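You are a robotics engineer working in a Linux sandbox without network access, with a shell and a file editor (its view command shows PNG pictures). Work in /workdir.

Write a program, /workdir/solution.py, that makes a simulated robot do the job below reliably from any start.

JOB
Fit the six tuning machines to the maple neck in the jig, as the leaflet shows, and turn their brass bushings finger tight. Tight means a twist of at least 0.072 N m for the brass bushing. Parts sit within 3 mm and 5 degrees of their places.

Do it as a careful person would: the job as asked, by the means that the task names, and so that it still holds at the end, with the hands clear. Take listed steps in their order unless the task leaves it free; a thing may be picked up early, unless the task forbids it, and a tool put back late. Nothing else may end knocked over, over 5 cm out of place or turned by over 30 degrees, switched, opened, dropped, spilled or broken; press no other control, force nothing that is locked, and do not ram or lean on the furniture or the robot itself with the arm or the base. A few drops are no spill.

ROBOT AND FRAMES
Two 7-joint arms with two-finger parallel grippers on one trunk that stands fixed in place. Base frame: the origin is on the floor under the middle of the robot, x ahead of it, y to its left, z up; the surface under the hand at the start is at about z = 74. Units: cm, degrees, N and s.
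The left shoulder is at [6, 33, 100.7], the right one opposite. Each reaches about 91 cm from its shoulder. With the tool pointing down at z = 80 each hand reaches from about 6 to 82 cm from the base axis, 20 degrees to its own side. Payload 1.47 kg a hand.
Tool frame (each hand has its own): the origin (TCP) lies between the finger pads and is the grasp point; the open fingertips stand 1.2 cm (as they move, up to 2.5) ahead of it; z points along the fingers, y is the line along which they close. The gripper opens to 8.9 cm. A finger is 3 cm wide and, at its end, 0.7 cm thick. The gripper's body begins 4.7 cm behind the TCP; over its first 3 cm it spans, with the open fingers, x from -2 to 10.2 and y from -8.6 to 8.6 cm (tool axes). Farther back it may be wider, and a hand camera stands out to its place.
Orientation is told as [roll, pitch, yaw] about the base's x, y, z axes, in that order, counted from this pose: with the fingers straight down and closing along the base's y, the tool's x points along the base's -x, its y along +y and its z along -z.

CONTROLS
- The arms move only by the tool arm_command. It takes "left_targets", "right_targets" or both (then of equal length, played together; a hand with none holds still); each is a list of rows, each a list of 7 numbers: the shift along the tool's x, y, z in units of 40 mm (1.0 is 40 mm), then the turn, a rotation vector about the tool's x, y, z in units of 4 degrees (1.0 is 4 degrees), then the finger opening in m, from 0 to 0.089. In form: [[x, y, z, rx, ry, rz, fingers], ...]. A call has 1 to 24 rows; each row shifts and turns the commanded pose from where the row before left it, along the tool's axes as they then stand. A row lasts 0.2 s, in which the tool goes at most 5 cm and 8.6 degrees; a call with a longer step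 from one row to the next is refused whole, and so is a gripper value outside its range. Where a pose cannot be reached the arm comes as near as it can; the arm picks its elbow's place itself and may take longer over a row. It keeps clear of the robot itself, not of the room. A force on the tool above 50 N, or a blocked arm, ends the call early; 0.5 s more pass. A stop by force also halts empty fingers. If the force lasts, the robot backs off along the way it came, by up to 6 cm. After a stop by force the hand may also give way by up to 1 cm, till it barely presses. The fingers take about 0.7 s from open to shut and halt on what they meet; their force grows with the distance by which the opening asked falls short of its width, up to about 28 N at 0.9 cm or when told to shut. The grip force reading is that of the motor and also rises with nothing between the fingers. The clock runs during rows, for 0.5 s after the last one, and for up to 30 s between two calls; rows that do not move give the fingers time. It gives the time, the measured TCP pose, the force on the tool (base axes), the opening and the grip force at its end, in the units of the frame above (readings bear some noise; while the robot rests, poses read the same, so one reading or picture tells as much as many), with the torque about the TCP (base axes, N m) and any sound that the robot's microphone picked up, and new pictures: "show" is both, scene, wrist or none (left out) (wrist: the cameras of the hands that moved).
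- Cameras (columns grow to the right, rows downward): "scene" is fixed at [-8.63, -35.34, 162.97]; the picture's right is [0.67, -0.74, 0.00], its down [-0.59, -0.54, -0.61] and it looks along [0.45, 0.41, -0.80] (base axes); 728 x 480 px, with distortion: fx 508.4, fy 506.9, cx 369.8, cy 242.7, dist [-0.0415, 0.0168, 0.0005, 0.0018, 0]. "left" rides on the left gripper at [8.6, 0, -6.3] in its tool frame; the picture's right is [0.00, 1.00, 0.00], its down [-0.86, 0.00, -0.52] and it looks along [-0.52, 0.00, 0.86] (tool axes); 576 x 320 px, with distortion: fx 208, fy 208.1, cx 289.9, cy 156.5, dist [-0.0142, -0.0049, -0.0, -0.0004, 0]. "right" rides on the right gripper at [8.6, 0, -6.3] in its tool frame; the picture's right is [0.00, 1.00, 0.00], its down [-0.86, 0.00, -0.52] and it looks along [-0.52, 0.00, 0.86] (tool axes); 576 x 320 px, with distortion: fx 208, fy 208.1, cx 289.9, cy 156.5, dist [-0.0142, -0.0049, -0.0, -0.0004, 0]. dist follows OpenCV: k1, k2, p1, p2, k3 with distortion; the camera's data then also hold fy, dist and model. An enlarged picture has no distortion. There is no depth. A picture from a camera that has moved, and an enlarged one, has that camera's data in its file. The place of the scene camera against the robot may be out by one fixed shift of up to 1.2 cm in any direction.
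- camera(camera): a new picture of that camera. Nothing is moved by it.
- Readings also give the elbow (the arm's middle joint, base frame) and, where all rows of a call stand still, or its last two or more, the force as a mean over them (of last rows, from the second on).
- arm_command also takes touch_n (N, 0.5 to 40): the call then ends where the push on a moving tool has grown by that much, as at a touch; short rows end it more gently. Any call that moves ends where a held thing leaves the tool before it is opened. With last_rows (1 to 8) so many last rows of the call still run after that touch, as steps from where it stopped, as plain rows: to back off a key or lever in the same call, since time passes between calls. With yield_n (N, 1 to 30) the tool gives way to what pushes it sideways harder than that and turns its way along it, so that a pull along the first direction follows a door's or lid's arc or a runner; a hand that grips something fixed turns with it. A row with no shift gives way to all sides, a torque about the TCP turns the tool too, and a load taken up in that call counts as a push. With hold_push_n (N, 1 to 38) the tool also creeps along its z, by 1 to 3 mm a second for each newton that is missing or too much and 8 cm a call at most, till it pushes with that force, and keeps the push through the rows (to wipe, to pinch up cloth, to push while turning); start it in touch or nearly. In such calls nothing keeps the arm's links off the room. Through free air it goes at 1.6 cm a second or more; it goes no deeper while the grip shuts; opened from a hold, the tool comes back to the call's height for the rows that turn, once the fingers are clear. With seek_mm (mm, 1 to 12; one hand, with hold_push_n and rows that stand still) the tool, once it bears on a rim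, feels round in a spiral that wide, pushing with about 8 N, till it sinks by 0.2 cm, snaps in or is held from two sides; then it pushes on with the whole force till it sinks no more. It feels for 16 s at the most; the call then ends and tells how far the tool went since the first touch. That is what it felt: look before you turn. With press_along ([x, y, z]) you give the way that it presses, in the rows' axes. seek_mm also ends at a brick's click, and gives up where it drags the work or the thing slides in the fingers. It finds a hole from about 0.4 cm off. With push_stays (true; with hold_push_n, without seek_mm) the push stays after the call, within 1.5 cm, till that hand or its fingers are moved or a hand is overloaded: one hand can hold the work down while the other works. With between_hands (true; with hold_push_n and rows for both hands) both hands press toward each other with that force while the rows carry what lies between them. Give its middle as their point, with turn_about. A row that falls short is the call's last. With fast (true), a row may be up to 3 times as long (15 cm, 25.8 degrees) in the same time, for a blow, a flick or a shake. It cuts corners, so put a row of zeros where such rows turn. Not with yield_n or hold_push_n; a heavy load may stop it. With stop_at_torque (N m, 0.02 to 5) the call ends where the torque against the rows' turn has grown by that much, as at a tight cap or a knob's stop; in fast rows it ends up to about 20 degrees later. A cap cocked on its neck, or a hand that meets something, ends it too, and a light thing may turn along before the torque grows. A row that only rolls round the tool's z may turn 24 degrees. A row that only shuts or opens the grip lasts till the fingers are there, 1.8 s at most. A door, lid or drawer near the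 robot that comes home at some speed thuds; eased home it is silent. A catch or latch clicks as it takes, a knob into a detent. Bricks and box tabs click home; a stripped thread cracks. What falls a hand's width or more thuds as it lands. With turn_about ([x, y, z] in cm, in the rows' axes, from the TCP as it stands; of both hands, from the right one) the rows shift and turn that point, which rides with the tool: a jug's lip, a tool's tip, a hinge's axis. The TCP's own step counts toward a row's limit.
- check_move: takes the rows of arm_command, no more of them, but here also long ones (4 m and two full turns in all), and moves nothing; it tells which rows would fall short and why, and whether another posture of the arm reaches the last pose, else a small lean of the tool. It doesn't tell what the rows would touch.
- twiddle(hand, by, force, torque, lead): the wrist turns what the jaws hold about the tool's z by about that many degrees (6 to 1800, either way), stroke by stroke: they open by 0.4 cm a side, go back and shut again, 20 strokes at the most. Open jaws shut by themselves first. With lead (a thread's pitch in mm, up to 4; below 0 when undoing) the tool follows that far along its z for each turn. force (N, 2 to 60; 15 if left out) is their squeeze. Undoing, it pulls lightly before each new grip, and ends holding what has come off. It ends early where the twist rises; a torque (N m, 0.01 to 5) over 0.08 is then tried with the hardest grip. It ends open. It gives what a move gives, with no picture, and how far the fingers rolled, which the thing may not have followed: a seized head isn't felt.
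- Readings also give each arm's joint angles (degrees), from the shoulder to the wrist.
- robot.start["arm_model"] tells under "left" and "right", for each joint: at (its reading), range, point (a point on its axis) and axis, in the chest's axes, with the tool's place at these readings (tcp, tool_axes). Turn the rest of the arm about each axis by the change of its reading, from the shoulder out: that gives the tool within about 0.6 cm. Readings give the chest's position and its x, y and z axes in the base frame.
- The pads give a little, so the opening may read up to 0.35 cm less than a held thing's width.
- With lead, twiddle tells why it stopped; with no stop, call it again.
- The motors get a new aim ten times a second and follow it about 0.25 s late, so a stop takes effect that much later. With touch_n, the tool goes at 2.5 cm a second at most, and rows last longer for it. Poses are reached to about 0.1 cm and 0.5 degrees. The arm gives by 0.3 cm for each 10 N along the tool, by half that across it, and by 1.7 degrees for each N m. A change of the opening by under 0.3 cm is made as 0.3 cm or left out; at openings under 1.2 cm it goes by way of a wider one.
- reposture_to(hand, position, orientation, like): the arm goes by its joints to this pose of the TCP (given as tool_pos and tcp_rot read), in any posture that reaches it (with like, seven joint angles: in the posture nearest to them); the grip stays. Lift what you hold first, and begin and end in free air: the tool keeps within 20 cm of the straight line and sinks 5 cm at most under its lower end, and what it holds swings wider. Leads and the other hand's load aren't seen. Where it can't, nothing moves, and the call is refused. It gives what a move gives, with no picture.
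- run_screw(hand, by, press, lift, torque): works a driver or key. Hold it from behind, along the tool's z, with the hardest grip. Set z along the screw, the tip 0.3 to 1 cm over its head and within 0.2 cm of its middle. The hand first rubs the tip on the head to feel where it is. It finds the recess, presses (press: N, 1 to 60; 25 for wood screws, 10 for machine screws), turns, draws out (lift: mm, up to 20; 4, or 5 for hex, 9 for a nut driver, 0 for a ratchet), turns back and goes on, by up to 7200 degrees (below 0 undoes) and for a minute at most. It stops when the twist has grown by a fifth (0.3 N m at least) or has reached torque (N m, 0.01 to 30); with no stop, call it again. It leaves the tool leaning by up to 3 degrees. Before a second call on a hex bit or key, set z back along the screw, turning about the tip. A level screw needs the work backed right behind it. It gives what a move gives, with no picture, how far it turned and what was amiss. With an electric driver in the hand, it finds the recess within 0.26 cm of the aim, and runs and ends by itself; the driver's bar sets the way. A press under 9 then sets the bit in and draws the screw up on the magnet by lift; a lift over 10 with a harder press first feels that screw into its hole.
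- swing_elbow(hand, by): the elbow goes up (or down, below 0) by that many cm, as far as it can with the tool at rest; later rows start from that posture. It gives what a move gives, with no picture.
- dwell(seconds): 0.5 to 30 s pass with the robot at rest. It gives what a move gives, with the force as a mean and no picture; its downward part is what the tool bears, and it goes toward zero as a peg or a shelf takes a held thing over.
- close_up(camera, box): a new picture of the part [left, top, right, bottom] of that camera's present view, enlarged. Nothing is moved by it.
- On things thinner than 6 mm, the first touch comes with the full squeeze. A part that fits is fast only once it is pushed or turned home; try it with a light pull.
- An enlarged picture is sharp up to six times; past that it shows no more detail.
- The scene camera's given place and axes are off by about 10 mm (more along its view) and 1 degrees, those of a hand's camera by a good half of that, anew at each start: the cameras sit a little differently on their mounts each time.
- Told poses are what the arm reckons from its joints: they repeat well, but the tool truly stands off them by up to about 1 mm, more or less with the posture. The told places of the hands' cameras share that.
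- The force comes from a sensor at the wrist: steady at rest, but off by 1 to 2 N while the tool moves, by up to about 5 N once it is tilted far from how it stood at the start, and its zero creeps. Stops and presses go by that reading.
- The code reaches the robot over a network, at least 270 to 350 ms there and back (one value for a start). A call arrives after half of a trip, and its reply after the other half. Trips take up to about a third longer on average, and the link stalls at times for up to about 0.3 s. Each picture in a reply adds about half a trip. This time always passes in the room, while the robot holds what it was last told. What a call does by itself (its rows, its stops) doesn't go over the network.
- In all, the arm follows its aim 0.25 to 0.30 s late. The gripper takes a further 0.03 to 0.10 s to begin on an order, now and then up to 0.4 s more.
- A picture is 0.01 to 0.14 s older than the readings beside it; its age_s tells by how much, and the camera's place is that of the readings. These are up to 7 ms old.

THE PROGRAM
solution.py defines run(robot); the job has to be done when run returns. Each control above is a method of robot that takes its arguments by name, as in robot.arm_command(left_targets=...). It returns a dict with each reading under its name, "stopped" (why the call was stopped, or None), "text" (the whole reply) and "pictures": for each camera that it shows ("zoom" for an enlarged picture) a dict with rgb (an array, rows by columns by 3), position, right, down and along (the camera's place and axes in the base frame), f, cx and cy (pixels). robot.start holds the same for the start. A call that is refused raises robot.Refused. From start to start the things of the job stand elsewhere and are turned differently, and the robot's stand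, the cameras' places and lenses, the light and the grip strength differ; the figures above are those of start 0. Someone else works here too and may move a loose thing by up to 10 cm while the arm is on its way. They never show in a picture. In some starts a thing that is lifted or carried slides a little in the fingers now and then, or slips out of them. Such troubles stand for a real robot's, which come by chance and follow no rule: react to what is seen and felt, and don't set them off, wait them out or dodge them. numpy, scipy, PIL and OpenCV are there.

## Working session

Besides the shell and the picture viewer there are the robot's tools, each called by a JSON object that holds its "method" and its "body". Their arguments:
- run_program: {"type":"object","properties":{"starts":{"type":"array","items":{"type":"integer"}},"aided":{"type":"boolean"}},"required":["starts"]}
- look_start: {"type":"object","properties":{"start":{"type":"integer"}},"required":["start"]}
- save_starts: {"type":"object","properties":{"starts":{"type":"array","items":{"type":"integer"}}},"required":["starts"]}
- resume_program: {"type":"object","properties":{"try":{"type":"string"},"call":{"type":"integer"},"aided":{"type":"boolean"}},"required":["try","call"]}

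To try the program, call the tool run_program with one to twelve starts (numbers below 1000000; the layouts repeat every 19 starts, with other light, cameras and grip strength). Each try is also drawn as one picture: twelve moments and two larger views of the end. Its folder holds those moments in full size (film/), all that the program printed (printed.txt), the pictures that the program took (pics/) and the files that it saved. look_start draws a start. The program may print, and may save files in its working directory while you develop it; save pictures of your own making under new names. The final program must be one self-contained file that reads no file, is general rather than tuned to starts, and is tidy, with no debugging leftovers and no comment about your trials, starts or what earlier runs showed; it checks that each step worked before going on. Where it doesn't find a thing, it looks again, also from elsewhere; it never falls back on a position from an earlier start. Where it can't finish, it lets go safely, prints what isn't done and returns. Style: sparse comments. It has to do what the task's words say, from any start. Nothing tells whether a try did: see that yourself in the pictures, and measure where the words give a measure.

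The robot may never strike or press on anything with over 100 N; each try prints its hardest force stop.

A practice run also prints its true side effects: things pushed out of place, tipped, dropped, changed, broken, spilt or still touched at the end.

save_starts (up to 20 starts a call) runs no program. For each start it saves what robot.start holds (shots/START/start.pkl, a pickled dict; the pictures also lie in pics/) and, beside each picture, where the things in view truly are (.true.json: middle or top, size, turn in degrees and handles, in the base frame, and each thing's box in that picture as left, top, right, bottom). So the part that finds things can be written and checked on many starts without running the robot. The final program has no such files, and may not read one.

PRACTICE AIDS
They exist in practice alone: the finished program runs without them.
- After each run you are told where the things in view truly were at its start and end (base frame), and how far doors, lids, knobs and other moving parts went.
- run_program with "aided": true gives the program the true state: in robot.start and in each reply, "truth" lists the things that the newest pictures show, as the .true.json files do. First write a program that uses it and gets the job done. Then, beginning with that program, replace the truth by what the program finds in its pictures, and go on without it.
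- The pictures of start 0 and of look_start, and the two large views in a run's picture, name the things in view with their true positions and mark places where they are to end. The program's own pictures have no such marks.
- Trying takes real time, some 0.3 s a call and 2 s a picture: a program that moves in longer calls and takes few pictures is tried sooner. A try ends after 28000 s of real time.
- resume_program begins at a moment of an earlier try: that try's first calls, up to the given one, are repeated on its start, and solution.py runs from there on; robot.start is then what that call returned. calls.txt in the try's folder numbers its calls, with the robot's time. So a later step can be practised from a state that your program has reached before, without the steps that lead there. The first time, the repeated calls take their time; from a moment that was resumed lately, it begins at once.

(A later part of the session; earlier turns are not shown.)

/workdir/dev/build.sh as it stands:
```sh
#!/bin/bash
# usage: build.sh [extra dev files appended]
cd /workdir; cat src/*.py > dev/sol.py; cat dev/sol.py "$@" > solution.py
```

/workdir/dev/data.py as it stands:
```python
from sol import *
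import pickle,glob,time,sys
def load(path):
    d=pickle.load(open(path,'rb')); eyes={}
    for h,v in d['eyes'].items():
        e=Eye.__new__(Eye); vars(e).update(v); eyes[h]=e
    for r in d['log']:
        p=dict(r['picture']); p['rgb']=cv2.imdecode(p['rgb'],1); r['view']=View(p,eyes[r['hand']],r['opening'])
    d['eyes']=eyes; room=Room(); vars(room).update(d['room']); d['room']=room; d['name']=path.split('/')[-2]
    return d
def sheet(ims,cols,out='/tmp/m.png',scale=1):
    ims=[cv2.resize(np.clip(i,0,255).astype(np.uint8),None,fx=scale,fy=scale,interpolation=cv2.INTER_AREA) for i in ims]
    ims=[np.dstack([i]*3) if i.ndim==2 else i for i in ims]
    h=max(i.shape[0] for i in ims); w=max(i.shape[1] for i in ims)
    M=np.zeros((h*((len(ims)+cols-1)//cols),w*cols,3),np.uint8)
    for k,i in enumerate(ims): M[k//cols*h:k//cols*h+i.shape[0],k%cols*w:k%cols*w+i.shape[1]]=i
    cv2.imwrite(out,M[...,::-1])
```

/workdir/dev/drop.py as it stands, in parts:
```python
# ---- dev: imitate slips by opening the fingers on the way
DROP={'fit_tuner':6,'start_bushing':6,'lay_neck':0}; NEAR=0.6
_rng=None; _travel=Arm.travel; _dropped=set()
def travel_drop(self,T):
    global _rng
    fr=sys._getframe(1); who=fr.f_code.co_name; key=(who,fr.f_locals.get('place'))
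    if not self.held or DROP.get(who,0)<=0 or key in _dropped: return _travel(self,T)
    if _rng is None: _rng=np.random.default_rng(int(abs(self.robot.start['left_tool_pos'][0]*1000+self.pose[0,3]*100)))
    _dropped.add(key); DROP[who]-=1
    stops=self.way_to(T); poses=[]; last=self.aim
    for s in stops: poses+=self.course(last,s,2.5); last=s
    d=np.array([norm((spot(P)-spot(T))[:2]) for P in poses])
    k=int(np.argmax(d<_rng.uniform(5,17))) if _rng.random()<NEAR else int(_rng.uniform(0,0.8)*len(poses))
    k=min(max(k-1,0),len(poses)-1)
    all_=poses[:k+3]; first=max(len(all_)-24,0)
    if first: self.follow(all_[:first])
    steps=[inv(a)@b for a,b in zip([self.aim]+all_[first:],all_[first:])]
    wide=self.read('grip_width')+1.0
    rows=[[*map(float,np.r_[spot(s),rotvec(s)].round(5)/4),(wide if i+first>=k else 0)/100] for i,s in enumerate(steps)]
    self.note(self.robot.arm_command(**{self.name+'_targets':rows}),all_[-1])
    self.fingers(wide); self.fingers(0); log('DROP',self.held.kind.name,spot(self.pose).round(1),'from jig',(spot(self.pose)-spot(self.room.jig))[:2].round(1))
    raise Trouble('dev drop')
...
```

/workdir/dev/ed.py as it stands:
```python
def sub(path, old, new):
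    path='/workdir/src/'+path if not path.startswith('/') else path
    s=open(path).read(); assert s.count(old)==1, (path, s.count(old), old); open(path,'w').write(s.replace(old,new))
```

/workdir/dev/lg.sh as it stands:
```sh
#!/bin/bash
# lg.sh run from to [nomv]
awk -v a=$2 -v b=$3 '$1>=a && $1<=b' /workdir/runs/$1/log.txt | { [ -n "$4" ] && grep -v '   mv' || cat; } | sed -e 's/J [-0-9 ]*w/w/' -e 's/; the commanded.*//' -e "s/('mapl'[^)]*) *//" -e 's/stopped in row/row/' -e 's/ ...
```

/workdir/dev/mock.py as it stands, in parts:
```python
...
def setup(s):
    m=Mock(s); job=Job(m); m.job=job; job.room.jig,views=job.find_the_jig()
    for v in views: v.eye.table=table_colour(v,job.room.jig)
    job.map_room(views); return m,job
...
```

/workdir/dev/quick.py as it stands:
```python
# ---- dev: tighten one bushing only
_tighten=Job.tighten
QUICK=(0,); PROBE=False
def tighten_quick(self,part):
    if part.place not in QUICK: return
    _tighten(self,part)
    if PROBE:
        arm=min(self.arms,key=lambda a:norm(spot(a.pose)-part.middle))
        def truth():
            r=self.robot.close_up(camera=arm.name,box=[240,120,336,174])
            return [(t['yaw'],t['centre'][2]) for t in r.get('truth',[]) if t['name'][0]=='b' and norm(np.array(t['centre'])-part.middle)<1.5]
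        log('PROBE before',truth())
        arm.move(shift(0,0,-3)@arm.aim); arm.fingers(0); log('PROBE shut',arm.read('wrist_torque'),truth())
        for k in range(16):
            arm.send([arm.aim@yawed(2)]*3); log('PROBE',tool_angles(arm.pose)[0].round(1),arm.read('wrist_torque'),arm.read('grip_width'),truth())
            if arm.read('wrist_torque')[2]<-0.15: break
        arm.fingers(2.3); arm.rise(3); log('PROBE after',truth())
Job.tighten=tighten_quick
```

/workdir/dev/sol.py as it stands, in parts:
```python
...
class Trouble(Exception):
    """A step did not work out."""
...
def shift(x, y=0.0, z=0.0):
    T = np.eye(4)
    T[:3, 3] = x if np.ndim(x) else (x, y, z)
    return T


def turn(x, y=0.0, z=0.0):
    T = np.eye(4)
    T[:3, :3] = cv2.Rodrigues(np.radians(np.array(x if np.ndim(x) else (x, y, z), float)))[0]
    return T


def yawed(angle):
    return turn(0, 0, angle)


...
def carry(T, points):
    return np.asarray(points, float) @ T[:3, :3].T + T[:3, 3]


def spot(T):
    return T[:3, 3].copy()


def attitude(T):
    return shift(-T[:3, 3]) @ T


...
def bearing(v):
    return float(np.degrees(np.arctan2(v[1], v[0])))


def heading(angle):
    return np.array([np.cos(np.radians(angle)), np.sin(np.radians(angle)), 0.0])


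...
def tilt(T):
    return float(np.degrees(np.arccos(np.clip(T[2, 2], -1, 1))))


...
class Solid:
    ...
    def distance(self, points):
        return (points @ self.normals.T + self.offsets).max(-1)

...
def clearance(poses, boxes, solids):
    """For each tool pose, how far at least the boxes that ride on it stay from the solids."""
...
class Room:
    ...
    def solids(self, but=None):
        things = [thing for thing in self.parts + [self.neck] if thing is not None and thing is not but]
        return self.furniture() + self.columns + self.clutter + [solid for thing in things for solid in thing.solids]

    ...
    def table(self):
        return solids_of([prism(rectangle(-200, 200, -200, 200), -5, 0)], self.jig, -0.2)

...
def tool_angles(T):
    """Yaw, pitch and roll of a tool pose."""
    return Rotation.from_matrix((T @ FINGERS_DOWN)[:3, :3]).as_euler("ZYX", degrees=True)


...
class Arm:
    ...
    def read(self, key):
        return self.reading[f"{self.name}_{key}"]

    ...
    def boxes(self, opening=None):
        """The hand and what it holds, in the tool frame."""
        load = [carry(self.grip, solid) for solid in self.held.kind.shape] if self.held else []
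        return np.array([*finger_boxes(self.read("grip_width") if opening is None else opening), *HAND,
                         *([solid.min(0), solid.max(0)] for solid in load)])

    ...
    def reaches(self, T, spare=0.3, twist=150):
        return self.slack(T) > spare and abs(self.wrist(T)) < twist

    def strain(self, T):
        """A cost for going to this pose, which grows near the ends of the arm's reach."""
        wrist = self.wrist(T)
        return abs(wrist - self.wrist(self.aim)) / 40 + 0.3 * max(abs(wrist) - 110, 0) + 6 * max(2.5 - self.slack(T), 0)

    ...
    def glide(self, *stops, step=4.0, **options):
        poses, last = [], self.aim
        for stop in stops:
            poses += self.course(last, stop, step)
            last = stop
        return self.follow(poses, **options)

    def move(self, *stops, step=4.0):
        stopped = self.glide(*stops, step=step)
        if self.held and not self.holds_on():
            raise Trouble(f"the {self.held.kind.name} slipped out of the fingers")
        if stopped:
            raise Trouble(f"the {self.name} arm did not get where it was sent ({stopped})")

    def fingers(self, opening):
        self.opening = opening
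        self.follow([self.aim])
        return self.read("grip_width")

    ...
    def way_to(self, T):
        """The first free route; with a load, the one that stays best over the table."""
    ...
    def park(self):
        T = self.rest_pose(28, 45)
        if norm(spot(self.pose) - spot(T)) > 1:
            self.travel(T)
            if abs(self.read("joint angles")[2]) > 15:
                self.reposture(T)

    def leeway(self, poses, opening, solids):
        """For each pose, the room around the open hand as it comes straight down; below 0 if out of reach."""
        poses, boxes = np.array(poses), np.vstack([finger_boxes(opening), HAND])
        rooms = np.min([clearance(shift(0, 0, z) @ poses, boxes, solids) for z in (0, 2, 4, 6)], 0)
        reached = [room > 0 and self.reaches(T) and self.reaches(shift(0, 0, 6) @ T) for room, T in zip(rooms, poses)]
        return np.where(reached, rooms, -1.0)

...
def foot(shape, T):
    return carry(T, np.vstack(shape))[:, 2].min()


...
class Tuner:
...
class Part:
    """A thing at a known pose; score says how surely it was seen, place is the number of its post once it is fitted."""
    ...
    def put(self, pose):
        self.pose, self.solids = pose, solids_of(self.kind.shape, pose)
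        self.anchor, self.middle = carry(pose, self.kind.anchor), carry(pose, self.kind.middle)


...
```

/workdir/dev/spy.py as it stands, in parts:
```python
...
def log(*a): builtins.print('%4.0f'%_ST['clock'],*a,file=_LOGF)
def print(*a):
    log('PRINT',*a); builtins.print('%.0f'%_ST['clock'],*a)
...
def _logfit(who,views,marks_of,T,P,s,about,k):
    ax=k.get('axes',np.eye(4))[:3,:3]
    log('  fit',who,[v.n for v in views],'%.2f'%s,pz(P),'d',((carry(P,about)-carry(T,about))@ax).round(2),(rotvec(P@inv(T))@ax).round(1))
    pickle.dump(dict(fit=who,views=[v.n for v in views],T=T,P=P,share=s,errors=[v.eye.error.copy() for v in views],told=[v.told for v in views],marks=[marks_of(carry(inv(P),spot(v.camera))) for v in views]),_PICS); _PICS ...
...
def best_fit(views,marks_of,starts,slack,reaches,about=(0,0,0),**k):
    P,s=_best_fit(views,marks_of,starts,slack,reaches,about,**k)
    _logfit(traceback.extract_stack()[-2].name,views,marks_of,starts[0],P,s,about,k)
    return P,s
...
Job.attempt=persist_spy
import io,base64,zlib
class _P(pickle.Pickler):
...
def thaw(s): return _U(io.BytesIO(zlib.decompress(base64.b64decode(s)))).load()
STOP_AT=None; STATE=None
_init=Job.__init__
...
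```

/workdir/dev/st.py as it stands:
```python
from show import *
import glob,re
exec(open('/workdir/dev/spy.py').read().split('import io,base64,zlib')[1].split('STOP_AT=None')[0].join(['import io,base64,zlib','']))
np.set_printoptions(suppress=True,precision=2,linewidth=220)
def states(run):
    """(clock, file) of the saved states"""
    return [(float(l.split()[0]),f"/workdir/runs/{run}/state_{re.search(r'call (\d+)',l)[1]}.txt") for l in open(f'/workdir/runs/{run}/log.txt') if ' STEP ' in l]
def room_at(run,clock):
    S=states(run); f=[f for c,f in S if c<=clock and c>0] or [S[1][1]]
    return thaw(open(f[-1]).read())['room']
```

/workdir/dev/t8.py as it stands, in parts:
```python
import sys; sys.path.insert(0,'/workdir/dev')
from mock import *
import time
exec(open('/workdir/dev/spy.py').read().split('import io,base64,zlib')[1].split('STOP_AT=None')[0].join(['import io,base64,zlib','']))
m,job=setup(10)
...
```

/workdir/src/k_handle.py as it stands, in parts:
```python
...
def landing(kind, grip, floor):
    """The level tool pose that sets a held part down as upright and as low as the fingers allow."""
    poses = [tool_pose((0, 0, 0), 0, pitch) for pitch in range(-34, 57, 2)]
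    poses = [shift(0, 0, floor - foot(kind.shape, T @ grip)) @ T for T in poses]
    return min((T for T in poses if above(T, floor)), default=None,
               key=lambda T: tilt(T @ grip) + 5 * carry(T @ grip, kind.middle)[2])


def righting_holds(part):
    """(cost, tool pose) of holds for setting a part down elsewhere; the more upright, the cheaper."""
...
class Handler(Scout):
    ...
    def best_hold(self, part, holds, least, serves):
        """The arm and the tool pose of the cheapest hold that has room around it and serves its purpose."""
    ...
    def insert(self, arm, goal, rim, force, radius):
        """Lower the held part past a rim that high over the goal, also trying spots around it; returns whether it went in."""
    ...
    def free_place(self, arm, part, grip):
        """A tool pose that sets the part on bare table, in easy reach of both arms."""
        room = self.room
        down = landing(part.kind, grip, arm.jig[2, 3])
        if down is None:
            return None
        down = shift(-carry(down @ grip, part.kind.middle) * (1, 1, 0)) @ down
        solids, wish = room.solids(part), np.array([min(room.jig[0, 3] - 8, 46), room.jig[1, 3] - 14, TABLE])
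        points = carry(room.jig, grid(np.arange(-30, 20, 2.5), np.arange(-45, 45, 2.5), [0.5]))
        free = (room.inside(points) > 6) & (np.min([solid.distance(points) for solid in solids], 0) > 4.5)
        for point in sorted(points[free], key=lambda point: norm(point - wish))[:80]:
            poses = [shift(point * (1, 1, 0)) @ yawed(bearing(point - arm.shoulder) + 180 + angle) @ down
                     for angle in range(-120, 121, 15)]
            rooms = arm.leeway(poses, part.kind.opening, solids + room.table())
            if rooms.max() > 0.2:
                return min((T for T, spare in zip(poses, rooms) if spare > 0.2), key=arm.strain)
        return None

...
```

```bash
cd /workdir && python - <<'E'
import sys,re; sys.path.insert(0,'dev')
from ed import sub
sub('k_handle.py','tilt(T @ grip) + 5 * carry','tilt(T @ grip) + 20 * carry')
sub('k_handle.py','''        """A tool pose that sets the part on bare table, in easy reach of both arms."""''','''        """A tool pose that sets the part on bare table; one that will still lie is pointed away from the arm."""''')
sub('k_handle.py','''            poses = [shift(point * (1, 1, 0)) @ yawed(bearing(point - arm.shoulder) + 180 + angle) @ down
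                     for angle in range(-120, 121, 15)]
            rooms = arm.leeway(poses, part.kind.opening, solids + room.table())
            if rooms.max() > 0.2:
                return min((T for T, spare in zip(poses, rooms) if spare > 0.2), key=arm.strain)
''','''            away = bearing(point - arm.shoulder)
            poses = [shift(point * (1, 1, 0)) @ yawed(away + 180 + angle) @ down for angle in range(-120, 121, 15)]
            rooms = arm.leeway(poses, part.kind.opening, solids + room.table())
            if rooms.max() > 0.2:
                return min((T for T, spare in zip(poses, rooms) if spare > 0.2),
                           key=lambda T: arm.strain(T) - 8 * (T @ grip)[:3, 2] @ heading(away))
''')
E
dev/build.sh; cd dev; cat > t21.py <<'E'
import sys; sys.path.insert(0,'/workdir/dev')
from mock import *
import time
exec(open('/workdir/dev/spy.py').read().split('import io,base64,zlib')[1].split('STOP_AT=None')[0].join(['import io,base64,zlib','']))
import glob,re
run=sys.argv[1]; m,job=setup(int(run.split('start')[1])%19)
f=sorted(glob.glob(f'/workdir/runs/{run}/state_*.txt'),key=lambda s:int(re.findall(r'\d+',s)[-1]))[1]
job.room=thaw(open(f).read())['room']
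for a in job.arms: a.room=job.room; a.jig=job.room.jig; a.park()
COM={Tuner:np.array([0.08,0.6,0.95]),Bushing:np.array([0,0,0.88])}
def settle(kind,T):
    pts=np.vstack(kind.shape)-COM[kind]; R=attitude(T); h=lambda R:-carry(R,pts)[:,2].min()
    for step in (2,0.5):
        while True:
            c=[turn(step*heading(a))@R for a in range(0,360,10)]; b=min(c,key=h)
            if h(b)<h(R)-1e-6: R=b
            else: break
    P=shift(carry(T,COM[kind])-carry(R,COM[kind]))@R
    return shift(0,0,job.room.jig[2,3]-foot(kind.shape,P))@P
rng=np.random.default_rng(int(sys.argv[2]))
homes=[p for p in job.room.parts if p.score>0.7]
for trial in range(int(sys.argv[3])):
    h=homes[rng.integers(len(homes))]; kind=h.kind; keep=list(job.room.parts)
    job.room.parts=[p for p in keep if p is not h]
    for k in range(100):
        T=np.eye(4); T[:3,:3]=Rotation.random(random_state=rng.integers(1e6)).as_matrix()
        p=Part(kind,settle(kind,shift(h.middle+rng.normal(0,3,3))@T))
        if tilt(p.pose)>30 and min(s.distance(carry(p.pose,np.vstack(kind.shape))).min() for s in job.room.solids())>0.1: break
    job.room.parts.append(p); out=[kind.name[0],str(p.middle[:2].round())]; t=time.time()
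    for k in range(6):
        out.append('%.0f'%tilt(p.pose))
        if tilt(p.pose)<25: break
        H=job.best_hold(p,righting_holds(p),0.05,lambda arm,grip:job.free_place(arm,p,grip) is not None)
        if not H: out.append('NONE'); break
        g=inv(H[1])@p.pose; D=job.free_place(H[0],p,g); hd=carry(g,kind.handle)
        out.append('(%s %s %.0f>%.0f t%.0f)'%(H[0].name[0],'key' if abs(hd[1])>1 else '%.2f'%hd[0],tool_angles(H[1])[1],tool_angles(D)[1],tilt(D@g)))
        p.put(settle(kind,D@g))
    print(*out,'%.0fs'%(time.time()-t),flush=True); job.room.parts=keep
E
(python t21.py 027_start200 1 22 > /tmp/o1 & python t21.py 027_start196 2 22 > /tmp/o2; wait); cat /tmp/o1; echo; cat /tmp/o2
```

```text
t [ 70. -18.] 141 NONE 0s
t [ 70. -36.] 104 (r -1.25 0>56 t48) 0 0s
b [ 48. -18.] 68 (r -0.95 0>56 t12) 0 1s
b [ 49. -14.] 180 (r -0.95 0>56 t124) 109 (r -0.95 0>56 t53) 68 (r -0.95 0>56 t12) 0 5s
b [30.  0.] 68 (l -0.95 0>56 t12) 0 1s
t [ 31. -34.] 105 (r -0.95 0>56 t49) 48 (r -0.50 0>48 t0) 0 2s
b [32. 10.] 68 (r -0.95 0>56 t12) 0 1s
b [ 57. -31.] 68 (r -0.95 0>56 t12) 0 1s
b [ 26. -22.] 68 (r -0.95 0>56 t12) 0 1s
t [ 44. -28.] 141 (r -1.25 0>56 t85) 141 (r -1.25 0>56 t85) 141 (r -1.25 0>56 t85) 141 (r -1.25 0>56 t85) 141 (r -1.25 0>56 t85) 141 (r -1.25 0>56 t85) 3s
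b [ 50. -13.] 109 (r -0.95 0>56 t53) 68 (r -0.95 0>56 t12) 0 2s
t [ 51. -29.] 105 (r key 0>0 t105) 105 (r -0.95 0>56 t49) 48 (r -0.50 0>48 t0) 0 2s
t [ 69. -33.] 105 (r 0.95 0>-34 t71) 106 (r -0.95 0>56 t50) 0 1s
b [ 47. -18.] 109 (r 0.95 0>-34 t75) 68 (r -0.95 0>56 t12) 0 2s
t [ 69. -20.] 104 (r -0.95 0>56 t48) 0 0s
b [ 45. -12.] 180 (r -0.95 0>56 t124) 90 (r 0.50 0>-18 t72) 68 (r -0.95 0>56 t12) 0 5s
t [ 53. -28.] 104 (r -0.50 0>56 t48) 90 (r -0.95 55>-34 t1) 0 1s
b [ 50. -18.] 68 (r -0.95 0>56 t12) 0 1s
b [ 50. -16.] 68 (r -0.95 0>56 t12) 0 1s
b [ 50. -12.] 180 (r -0.95 0>56 t124) 109 (r -0.95 0>56 t53) 68 (r -0.95 0>56 t12) 0 5s
t [ 53. -23.] 90 (r -0.00 -20>56 t14) 0 1s
t [ 53. -22.] 90 (r 0.00 -20>56 t14) 0 1s

b [ 40. -26.] 68 (r -0.95 0>56 t12) 0 2s
t [ 60. -25.] 105 (r 1.25 -20>-34 t91) 91 (r 0.00 -20>56 t15) 0 2s
t [ 60. -28.] 104 (r -1.25 10>56 t58) 90 (r 0.95 -30>-34 t86) 90 (r -0.00 -20>56 t14) 0 3s
t [ 50. -20.] 104 (r key -15>-24 t103) 104 (r -0.50 0>56 t48) 90 (l key 30>24 t90) 90 (r -0.00 -20>56 t14) 0 4s
b [30. -5.] 109 (r -0.95 0>56 t53) 68 (r 0.95 -20>-34 t54) 68 (r -0.95 0>56 t12) 0 5s
t [ 47. -28.] 105 (r -0.95 0>56 t49) 0 1s
b [33. -5.] 180 (r -0.95 0>56 t124) 109 (r 0.95 -20>-34 t95) 90 (r -0.00 -10>10 t70) 68 (r -0.95 0>56 t12) 0 7s
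t [ 41. -21.] 90 (l -0.95 48>-34 t8) 0 1s
b [ 37. -24.] 109 (r 0.95 0>-34 t75) 68 (r -0.95 0>56 t12) 0 3s
b [ 30. -16.] 68 (r -0.95 0>56 t12) 0 2s
t [ 45. -19.] 105 (r -0.95 0>56 t49) 0 1s
t [ 41. -20.] 106 (r -0.95 0>56 t50) 51 (r 0.50 -10>-34 t27) 0 2s
t [ 45. -25.] 92 (r 0.50 -10>-34 t68) 91 (r 0.00 -20>56 t15) 0 3s
t [ 44. -40.] 104 (r -1.25 0>56 t48) 0 1s
t [ 51. -29.] 90 (r -0.00 -20>56 t14) 0 2s
b [ 41. -23.] 109 (r 0.95 -30>6 t73) 68 (r -0.95 0>56 t12) 0 3s
t [ 41. -44.] 104 (r -0.50 0>56 t48) 90 (l key 30>24 t90) 90 (r 0.00 -20>56 t14) 0 4s
t [ 41. -32.] 90 (r 0.50 0>-34 t56) 90 (r 0.00 -20>56 t14) 0 3s
t [ 40. -21.] 104 (r 0.50 0>-34 t70) 90 (r 0.00 -20>56 t14) 0 2s
t [ 53. -22.] 90 (r 0.50 -10>-34 t66) 90 (r -0.00 -20>56 t14) 0 2s
b [ 42. -29.] 68 (r -0.00 0>18 t50) 68 (r -0.95 0>56 t12) 0 3s
b [ 32. -10.] 109 (r 0.95 0>-34 t75) 68 (r -0.95 0>56 t12) 0 3s
```

```bash
cd /workdir && python - <<'E'
s=open('dev/drop.py').read()
s=s.replace("NEAR=0.6","NEAR=0.3; TIPPED=0.7")
s=s.replace("""    stops=self.way_to(T); poses=[]""","""    if who!='lay_neck' and _rng.random()<TIPPED:
        P=shift(0,0,_rng.uniform(3,6))@self.aim
        for k in range(30):
            Q=shift(spot(P))@turn(heading(_rng.uniform(0,360))*_rng.uniform(40,60))@attitude(P)
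            if self.reaches(Q) and clearance([Q],self.boxes(),self.room.solids(self.held)+self.room.table())[0]>1:
                self.move(P,Q); break
        self.fingers(self.read('grip_width')+1.2); self.fingers(0); log('DROP tipped',self.held.kind.name,spot(self.pose).round(1))
        self.glide(shift(0,0,2)@P)
        raise Trouble('dev drop')
    stops=self.way_to(T); poses=[]""")
open('dev/drop.py','w').write(s)
s=open('dev/spy.py').read()
s=s.replace("""    _logfit(traceback.extract_stack()[-2].name,views""","""    if traceback.extract_stack()[-2].name!='identify': _logfit(traceback.extract_stack()[-2].name,views""")
open('dev/spy.py','w').write(s)
E
dev/build.sh dev/spy.py dev/quick.py dev/drop.py
```

```text
(no output)
```

{"method": "run_program", "body": {"starts": [215,195], "aided": true}}

```text
start 215: the program ran to its end; ended at 933 s after 441 calls; force stops 0; side effects: none; picture: runs/029_start215/film.png
truly, at the start (base frame, cm): maple neck middle [31.6, 26.6, 75.4], turned 80.0 degrees; tuning machine middle [45.8, -20.2, 75.9], turned 82.0 degrees; tuning machine middle [44.7, -31.7, 75.9], turned 117.0 degrees; tuning machine middle [41.8, -41.0, 75.9], turned -154.0 degrees; tuning machine middle [27.9, -39.5, 75.9], turned 148.0 degrees; tuning machine middle [61.9, -28.6, 75.9], turned -13.0 degrees; tuning machine middle [53.6, -34.7, 75.9], turned 101.0 degrees; brass bushing middle [57.5, -22.7, 74.7], turned 27.0 degrees; brass bushing middle [32.7, -7.6, 74.7], turned -35.0 degrees; brass bushing middle [53.6, -24.4, 74.7], turned -117.0 degrees; brass bushing middle [42.0, -25.2, 74.7], turned 55.0 degrees; brass bushing middle [26.3, -24.0, 75.7], turned -108.0 degrees; brass bushing middle [28.5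, -12.8, 74.7], turned 82.0 degrees; leaflet middle [62.3, 5.2, 87.3], turned -90.0 degrees; small peg board middle [26.1, -27.7, 74.9], turned -90.0 degrees
truly, at the end (base frame, cm): maple neck middle [31.6, 26.6, 75.4], turned 80.0 degrees; tuning machine middle [47.1, -10.8, 78.3], turned -91.0 degrees; tuning machine middle [47.1, -3.2, 78.3], turned -90.0 degrees; tuning machine middle [47.1, -7.0, 78.3], turned -90.0 degrees; tuning machine middle [39.9, -2.8, 78.3], turned 90.0 degrees; tuning machine middle [33.0, -22.9, 75.0], turned 30.0 degrees; tuning machine middle [53.6, -34.7, 75.9], turned 101.0 degrees; brass bushing middle [57.5, -22.7, 74.7], turned 27.0 degrees; brass bushing middle [32.7, -7.6, 74.7], turned -35.0 degrees; brass bushing middle [53.6, -24.4, 74.7], turned -117.0 degrees; brass bushing middle [48.3, -22.5, 74.7], turned -20.0 degrees; brass bushing middle [26.2, -24.0, 75.7], turned -108.0 degrees; brass bushing middle [28.5, -12.8, 74.7], turned 82.0 degrees; small peg board middle [26.0, -27.7, 74.9], turned -90.0 degrees
210 dev drop; trying again
305 dev drop; trying again
393 dev drop; trying again
558 dev drop; trying again
693 the fingers missed the tuning machine; trying again
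719 the fingers missed the tuning machine; trying again
745 the fingers missed the tuning machine; trying again
771 the fingers missed the tuning machine; trying again
797 the fingers missed the tuning machine; trying again
823 the fingers missed the tuning machine; trying again
849 the fingers missed the tuning machine; trying again
875 the fingers missed the tuning machine; trying again
900 the fingers missed the tuning machine; trying again
926 the tuning machine slipped out of the fingers; trying again
930 tuning machine 5 failed again and again; not done: tuning machine 5, tuning machine 6, the neck, bushing 1, bushing 2, bushing 3, bushing 4, bushing 5, bushing 6
clock 933 real 680

start 195: the program ran to its end; ended at 2096 s after 949 calls; force stops 0; side effects: none; picture: runs/029_start195/film.png
truly, at the start (base frame, cm): maple neck middle [33.4, 26.3, 75.4], turned -85.0 degrees; tuning machine middle [42.1, -14.8, 75.9], turned -48.0 degrees; tuning machine middle [35.1, -31.1, 75.9], turned 154.0 degrees; tuning machine middle [43.5, -31.1, 75.9], turned -98.0 degrees; tuning machine middle [60.9, -12.4, 75.9], turned 10.0 degrees; tuning machine middle [51.8, -13.0, 75.9], turned -68.0 degrees; tuning machine middle [44.1, -7.8, 75.9], turned 109.0 degrees; brass bushing middle [59.0, -25.8, 74.7], turned 73.0 degrees; brass bushing middle [38.7, -23.4, 74.7], turned 5.0 degrees; brass bushing middle [42.6, -19.8, 74.7], turned -178.0 degrees; brass bushing middle [30.3, -22.2, 74.7], turned 42.0 degrees; brass bushing middle [52.9, -5.9, 74.7], turned 167.0 degrees; brass bushing middle [30.3, -9.0, 75.7], turned 97.0 degrees; leaflet middle [68.9, 14.3, 87.3], turned -93.0 degrees; small peg board middle [33.7, -10.4, 74.9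], turned -90.0 degrees
truly, at the end (base frame, cm): maple neck middle [48.5, 24.6, 79.0], turned -90.0 degrees; tuning machine middle [44.9, 7.2, 78.3], turned 90.0 degrees; tuning machine middle [44.9, -0.4, 78.3], turned 90.0 degrees; tuning machine middle [44.9, 3.4, 78.3], turned 90.0 degrees; brass bushing middle [57.3, -5.5, 74.7], turned 133.0 degrees
234 dev drop; trying again
312 dev drop; trying again
403 dev drop; trying again
538 dev drop; trying again
705 dev drop; trying again
903 dev drop; trying again
1007 the tuning machine slipped out of the fingers; trying again
1132 a bushing cannot be got at; trying again
1154 the fingers met something over a bushing; trying again
1172 the fingers met something over a bushing; trying again
1183 a bushing is not where it was; trying again
1235 dev drop; trying again
1521 dev drop; trying again
1600 dev drop; trying again
1809 dev drop; trying again
1928 dev drop; trying again
1961 a bushing cannot be got at; trying again
1976 a bushing cannot be got at; trying again
1991 a bushing cannot be got at; trying again
2006 a bushing cannot be got at; trying again
2022 a bushing cannot be got at; trying again
2037 a bushing cannot be got at; trying again
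2052 a bushing cannot be got at; trying again
2068 a bushing cannot be got at; trying again
2083 a bushing cannot be got at; trying again
2090 bushing 5 failed again and again; not done: bushing 5, bushing 6
clock 2096 real 1680
```

```bash
cd /workdir; dev/lg.sh 029_start215 200 700 nomv | grep -v "  pic\|sight_jig\|truth\|gauge" | cut -c1-150; dev/lg.sh 029_start215 655 722 | cut -c1-170
```

```text
 210 DROP tuning machine [ 46.3 -11. 84.7] from jig [ 2.8 -4.2]
 210 PRINT dev drop; trying again
 214 STEP fit_tuner (0,) call 101 real 141
 217 pic 38 glances
 226 pic 39 glances
 232 pic 40 glances
 236 pic 41 inspect
 240 pic 42 inspect
 240 identify tuning machine [41, 42] 0.85 [ 37.66 -20.36 75.16] y-109.4 t91.3 foot 74.03
 247 pic 43 inspect
 250 pic 44 inspect
 250 identify tuning machine [43, 44] 0.99 [ 46.1 -31.18 74.1 ] y116.7 t0.4 foot 74.09
 256 pic 45 pick
 256 fit pick [45] 0.97 [ 46.07 -31.15 74.06] y117.0 t0.0 d [-0.03 0.03 0. ] [-0. 0. 0.3]
 266 pic 46 fit_tuner
 270 pic 47 fit_tuner
 278 pic 48 fit_tuner
 278 fit seated [48] 1.00 [45.57 -2.97 76.46] y-90.3 t0.7 d [0.01 0. 0. ] [ 0.7 -0.2 -0.4]
 278 STEP fit_tuner (1,) call 132 real 191
 282 pic 49 inspect
 287 pic 50 inspect
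 287 identify tuning machine [49, 50] 0.94 [ 61.29 -29.94 74.13] y-12.9 t0.8 foot 74.11
 292 pic 51 pick
 292 fit pick [51] 0.95 [ 61.24 -29.95 74.06] y-12.9 t0.0 d [-0.05 0. 0. ] [ 0. -0. 0.]
 303 DROP tipped tuning machine [ 61.3 -30. 86.3]
 305 PRINT dev drop; trying again
 307 STEP fit_tuner (1,) call 147 real 210
 309 pic 52 glances
 316 pic 53 inspect
 320 pic 54 inspect
 320 identify tuning machine [53, 54] 0.76 [ 59.6 -32.48 75.11] y-168.2 t90.2 foot 74.13
 341 pic 55 inspect
 345 pic 56 inspect
 345 identify tuning machine [55, 56] 0.98 [ 41.28 -39.51 74.16] y-153.9 t0.1 foot 74.16
 350 pic 57 pick
 350 fit pick [57] 0.99 [ 41.25 -39.54 74.06] y-153.6 t0.0 d [-0.02 -0.03 0. ] [-0. -0. 0.3]
 359 pic 58 fit_tuner
 363 pic 59 fit_tuner
 370 pic 60 fit_tuner
 370 fit seated [60] 0.99 [45.61 -6.81 76.45] y-89.8 t0.8 d [ 0.04 -0.01 0. ] [ 0.5 -0.6 0.1]
 370 STEP fit_tuner (2,) call 173 real 273
 374 pic 61 inspect
 377 pic 62 inspect
 377 identify tuning machine [61, 62] 0.99 [ 28.88 -38.37 74.11] y147.8 t0.1 foot 74.11
 382 pic 63 pick
 382 fit pick [63] 0.97 [ 28.81 -38.35 74.06] y148.2 t0.0 d [-0.07 0.02 0. ] [-0. 0. 0.4]
 393 DROP tuning machine [ 39.3 -21. 84.9] from jig [ -4.1 -14.2]
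 393 PRINT dev drop; trying again
 396 STEP fit_tuner (2,) call 189 real 290
 401 pic 64 glances
 407 pic 65 inspect
 410 pic 66 inspect
 410 identify tuning machine [65, 66] 0.93 [ 35.73 -26.81 75.13] y-113.5 t90.6 foot 74.04
 418 pic 67 inspect
 422 pic 68 inspect
 422 identify tuning machine [67, 68] 0.94 [ 37.65 -20.37 75.08] y-126.7 t88.8 foot 74.01
 440 pic 69 pick
 440 fit pick [69] 0.85 [ 37.69 -20.34 75.13] y-126.8 t88.8 d [ 0.03 0.03 -0. ] [ 0. -0. -0.1]
 474 pic 70 inspect
 480 pic 71 inspect
 480 identify tuning machine [70, 71] 0.96 [ 35.1 -18.12 74.07] y-127.0 t0.6 foot 74.06
 485 pic 72 pick
 485 fit pick [72] 0.99 [ 35.06 -18.19 74.06] y-126.5 t0.0 d [-0.03 -0.08 0. ] [-0. -0. 0.5]
 493 pic 73 fit_tuner
 497 pic 74 fit_tuner
 504 pic 75 fit_tuner
 504 fit seated [75] 0.99 [ 45.58 -10.56 76.46] y-91.0 t0.8 d [ 0. -0. 0.] [ 0.7 -0.2 -1.1]
 504 STEP fit_tuner (3,) call 237 real 365
 507 pic 76 inspect
 511 pic 77 inspect
 511 identify tuning machine [76, 77] 0.90 [ 35.73 -26.8 75.12] y-116.5 t90.0 foot 74.04
 520 pic 78 pick
 520 fit pick [78] 0.82 [ 35.73 -26.84 75.14] y-117.0 t90.0 d [-0.01 -0.03 -0. ] [ 0. 0. -0.5]
 537 pic 79 inspect
 540 pic 80 inspect
 540 identify tuning machine [79, 80] 0.99 [ 37.51 -23.59 74.13] y96.6 t0.4 foot 74.12
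 544 pic 81 pick
 544 fit pick [81] 0.90 [ 37.51 -23.51 74.06] y96.8 t0.0 d [-0. 0.07 0. ] [0. 0. 0.2]
 556 DROP tipped tuning machine [ 37.5 -23.6 86.9]
 558 PRINT dev drop; trying again
 559 STEP fit_tuner (3,) call 266 real 401
 560 pic 82 glances
 566 pic 83 inspect
 569 pic 84 inspect
 569 identify tuning machine [83, 84] 0.95 [ 49.93 -28.4 74.11] y12.5 t0.3 foot 74.11
 574 pic 85 inspect
 577 pic 86 inspect
 577 identify tuning machine [85, 86] 0.95 [ 49.93 -28.44 74.17] y12.5 t0.1 foot 74.17
 581 pic 87 pick
 581 fit pick [87] 0.95 [ 49.88 -28.44 74.06] y12.4 t0.0 d [-0.05 -0. 0. ] [ 0. -0. -0.1]
 591 pic 88 fit_tuner
 595 pic 89 fit_tuner
 600 pic 90 fit_tuner
 621 pic 91 fit_tuner
 621 fit seated [91] 1.00 [41.29 -3.05 76.44] y90.1 t1.1 d [-0.06 -0.06 0. ] [ 0.9 0.6 -0.1]
 621 STEP fit_tuner (4,) call 304 real 443
 624 pic 92 inspect
 629 pic 93 inspect
 629 identify tuning machine [92, 93] 0.84 [ 59.65 -32.49 75.11] y-164.5 t90.5 foot 74.13
 640 pic 94 pick
 640 fit pick [94] 0.78 [ 59.63 -32.43 75.04] y-164.5 t90.5 d [-0.02 0.06 0. ] [ 0. 0. -0.1]
 662 pic 95 inspect
 665 pic 96 inspect
 665 identify tuning machine [95, 96] 0.76 [ 34.66 -20.31 75.08] y63.1 t90.9 foot 74.07
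 687 pic 97 pick
 687 fit pick [97] 0.77 [ 34.6 -20.4 75.07] y63.9 t90.9 d [-0.04 -0.06 -0. ] [ 0. -0. 0.8]
 693 PRINT the fingers missed the tuning machine; trying again
 697 STEP fit_tuner (4,) call 331 real 506
 656 mv r [ 35.62 -24.03 77.16] [-84.4 8. 0.1] u105 w 0.57 F [0.4, -0.1, -0.7] M [0.0, 0.08, 0.02] miss [ 0.06 -0.05 0.23] ["row 12 (right hand): the force on the tool ch
 658 mv r [ 35.62 -24.03 77.16] [-84.4 8. 0.1] u105 w 1.8 F [0.5, 0.0, -1.1] M [0.01, 0.09, 0.02] miss [0. 0. 0.] 
 659 mv r [ 35.51 -24.01 81.17] [-84.4 7.9 0.1] u98 w 1.8 F [0.4, 0.3, -1.1] M [-0.02, 0.07, 0.02] miss [-0.11 0.02 0.01] 
 662 mv r [ 34.91 -21.07 85.66] [-29.7 0.1 0. ] u128 w 1.8 F [0.5, 0.0, -1.2] M [-0.01, 0.08, 0.01] miss [0.02 0.02 0.02] 
 662 pic 95 inspect
 665 mv r [ 36.57 -20.51 85.56] [-109.8 0.1 -0.2] u48 w 1.8 F [0.6, 0.3, -1.2] M [-0.05, 0.08, 0.01] miss [ 0.01 0.04 -0.08] 
 665 pic 96 inspect
 665 identify tuning machine [95, 96] 0.76 [ 34.66 -20.31 75.08] y63.1 t90.9 foot 74.07
 687 mv r [ 38.39 -19.97 80.03] [-174.6 -20.2 0.2] u-9 w 1.8 F [0.5, -0.5, -2.0] M [0.06, 0.17, -0.02] miss [ 0.07 -0.01 0.01] 
 687 pic 97 pick
 687 fit pick [97] 0.77 [ 34.6 -20.4 75.07] y63.9 t90.9 d [-0.04 -0.06 -0. ] [ 0. -0. 0.8]
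 689 mv r [ 38.18 -20.05 79.34] [-173.6 -20. 0. ] u-8 w 1.8 F [0.6, -0.3, -1.6] M [0.03, 0.17, -0.01] miss [-0.08 -0.06 0.02] 
 691 mv r [ 38.29 -20.05 77.02] [-173.7 -20. 0. ] u-8 w 1.8 F [0.6, -0.2, -1.7] M [0.01, 0.17, 0.0] miss [ 0.03 -0.06 -0. ] 
 692 mv r [ 38.36 -20.01 77.09] [-173.6 -20. 0. ] u-8 w 0.0 F [1.2, -0.1, 0.4] M [0.02, 0.18, -0.01] miss [0.09 0.01 0.07] 
 693 mv r [ 38.26 -20.03 77.02] [-173.6 -20. 0. ] u-8 w 1.8 F [0.5, -0.2, -1.9] M [0.0, 0.17, -0.01] miss [-0.06 -0.01 -0.04] 
 693 PRINT the fingers missed the tuning machine; trying again
 694 mv r [ 38.26 -20.02 77.02] [-173.6 -20. 0. ] u-8 w 2.28 F [0.5, -0.2, -2.0] M [0.01, 0.17, -0.01] miss [-0.03 0. -0.02] 
 697 mv r [ 38.29 -20.02 85.45] [-173.6 -19.9 0. ] u-9 w 2.28 F [0.5, -0.4, -1.9] M [0.03, 0.17, -0.02] miss [ 0.03 0. -0.05] 
 697 STEP fit_tuner (4,) call 331 real 506
 701 mv r [ 35.39 -22.84 85.72] [70.7 0. -0.3] u-129 w 2.28 F [0.7, 0.0, -1.5] M [-0.01, 0.1, 0.0] miss [-0.04 0.01 -0.01] 
 701 pic 98 inspect
 704 mv r [ 37.08 -22.32 85.63] [150.9 0. 0. ] u-48 w 2.28 F [0.5, 0.0, -1.2] M [-0.01, 0.08, 0.01] miss [-0.02 -0.02 -0.1 ] 
 704 pic 99 inspect
 704 identify tuning machine [98, 99] 0.87 [ 34.2 -20.48 75.12] y49.0 t90.3 foot 74.14
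 713 mv r [ 37.88 -20.07 80.01] [-173.9 -20. -0.2] u-8 w 1.8 F [0.3, -0.4, -1.6] M [0.04, 0.12, -0.01] miss [ 0.02 0.03 -0.02] 
 713 pic 100 pick
 713 fit pick [100] 0.81 [ 34.16 -20.48 75.04] y49.0 t90.3 d [-0.05 -0. 0. ] [-0. 0. -0.]
 714 mv r [ 37.79 -20.13 79.35] [-174.1 -20. -0.2] u-8 w 1.8 F [0.8, -0.2, -1.5] M [0.01, 0.18, -0.01] miss [-0.03 -0.02 0.02] 
 716 mv r [ 37.8 -20.15 77.02] [-174.1 -20. -0.2] u-8 w 1.8 F [0.4, -0.4, -1.6] M [0.04, 0.13, -0.01] miss [-0.02 -0.04 -0.01] 
 718 mv r [ 37.83 -20.12 77.06] [-174.2 -20.3 0.2] u-8 w 0.0 F [0.3, -0.7, -0.8] M [0.04, 0.14, -0.01] miss [0.02 0.01 0.04] 
 719 mv r [ 37.83 -20.12 77.06] [-174.2 -20.3 0.2] u-8 w 1.8 F [0.5, -0.4, -1.6] M [0.04, 0.16, -0.02] miss [0.01 0. 0.02] 
 719 PRINT the fingers missed the tuning machine; trying again
 720 mv r [ 37.83 -20.12 77.06] [-174.2 -20.3 0.2] u-8 w 2.28 F [0.5, -0.5, -1.6] M [0.05, 0.15, -0.02] miss [0.01 0. 0.01] 
```

```bash
cd /workdir && python dev/show.py 029_start215 95,96,97,98,99,100 1.15 2; cd dev; python - <<'E'
from st import *
P,F=read('029_start215')
for n in (41,53,65,67,76,92,95,98,101):
    print(n,[(t['centre'],t['yaw'],t['tilt'],t['foot_top_z']) for t in P[n]['truth'] if t['name'][0]=='t' and t['tilt']>5])
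print(P[95]['truth'][0])
for r in Tuner.rests: print(r[2].round(2),tilt(r))
for f in F:
    if f['fit']=='identify' and tilt(f['P'])>30: print(f['views'],f['share'],f['P'][2].round(2))
E
```

```text
41 [([35.3, -20.8, 75.0], -119.0, 90, [73.5, 76.6])]
53 [([35.3, -20.8, 75.0], -119.0, 90, [73.5, 76.6]), ([57.7, -31.0, 75.2], 130.0, 90, [74.0, 76.5])]
65 [([35.3, -20.8, 75.0], -119.0, 90, [73.5, 76.6]), ([33.4, -27.3, 75.0], -117.0, 90, [73.5, 76.6]), ([57.7, -31.0, 75.2], 130.0, 90, [74.0, 76.5])]
67 [([35.3, -20.8, 75.0], -119.0, 90, [73.5, 76.6]), ([33.4, -27.3, 75.0], -117.0, 90, [73.5, 76.6]), ([57.7, -31.0, 75.2], 130.0, 90, [74.0, 76.5])]
76 [([33.4, -27.3, 75.0], -117.0, 90, [73.5, 76.6]), ([57.7, -31.0, 75.2], 130.0, 90, [74.0, 76.5])]
92 [([57.7, -31.0, 75.2], 130.0, 90, [74.0, 76.5])]
95 [([36.7, -21.7, 75.2], -45.0, 90, [74.0, 76.5])]
98 [([36.3, -21.8, 75.2], -43.0, 90, [74.0, 76.5])]
101 [([36.0, -21.3, 75.2], -25.0, 90, [74.0, 76.5])]
{'name': 'maple neck', 'centre': [31.6, 26.6, 75.4], 'size': [56.7, 7.2, 2.8], 'yaw': 80.0, 'tilt': 0, 'foot_top_z': [74.0, 76.7]}
[0. 0. 1. 0.] 0.0
[-1.    0.    0.    1.48] 90.0
[1.   0.   0.   0.97] 90.0
[-0.    1.    0.    0.98] 90.0
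[-0.    0.97 -0.24  1.22] 104.03624346791932
[-0.95  0.19 -0.26  1.34] 104.82919095041511
[ 0.96 -0.14 -0.26  1.38] 104.94994634958813
[-0.   -0.71 -0.71  3.34] 134.99999999997135
[41, 42] 0.8539325842696629 [-0.99  0.13 -0.02 75.16]
[53, 54] 0.7602339181286549 [ 1.    0.   -0.   75.11]
[65, 66] 0.9289617486338798 [-0.99  0.14 -0.01 75.13]
[67, 68] 0.9381443298969072 [-0.99  0.16  0.02 75.08]
[76, 77] 0.9011627906976745 [-0.99  0.14 -0.   75.12]
[92, 93] 0.8439306358381503 [ 1.    0.   -0.01 75.11]
[95, 96] 0.7552083333333334 [ 1.    0.02 -0.02 75.08]
[98, 99] 0.8693181818181818 [ 1.    0.01 -0.01 75.12]
[101, 102] 0.8900523560209425 [ 1.    0.01 -0.01 75.09]
[104, 105] 0.8596491228070176 [ 1.    0.01 -0.   75.06]
[107, 108] 0.8888888888888888 [ 1.    0.01 -0.01 75.06]
[110, 111] 0.9122807017543859 [ 1.    0.01 -0.   75.05]
[113, 114] 0.8947368421052632 [ 1.    0.01  0.   75.06]
[116, 117] 0.847953216374269 [ 1.    0.01 -0.   75.02]
[119, 120] 0.8497109826589595 [ 1.    0.01  0.   75.03]
[122, 123] 0.8900523560209425 [ 0.99  0.01 -0.15 75.2 ]
```

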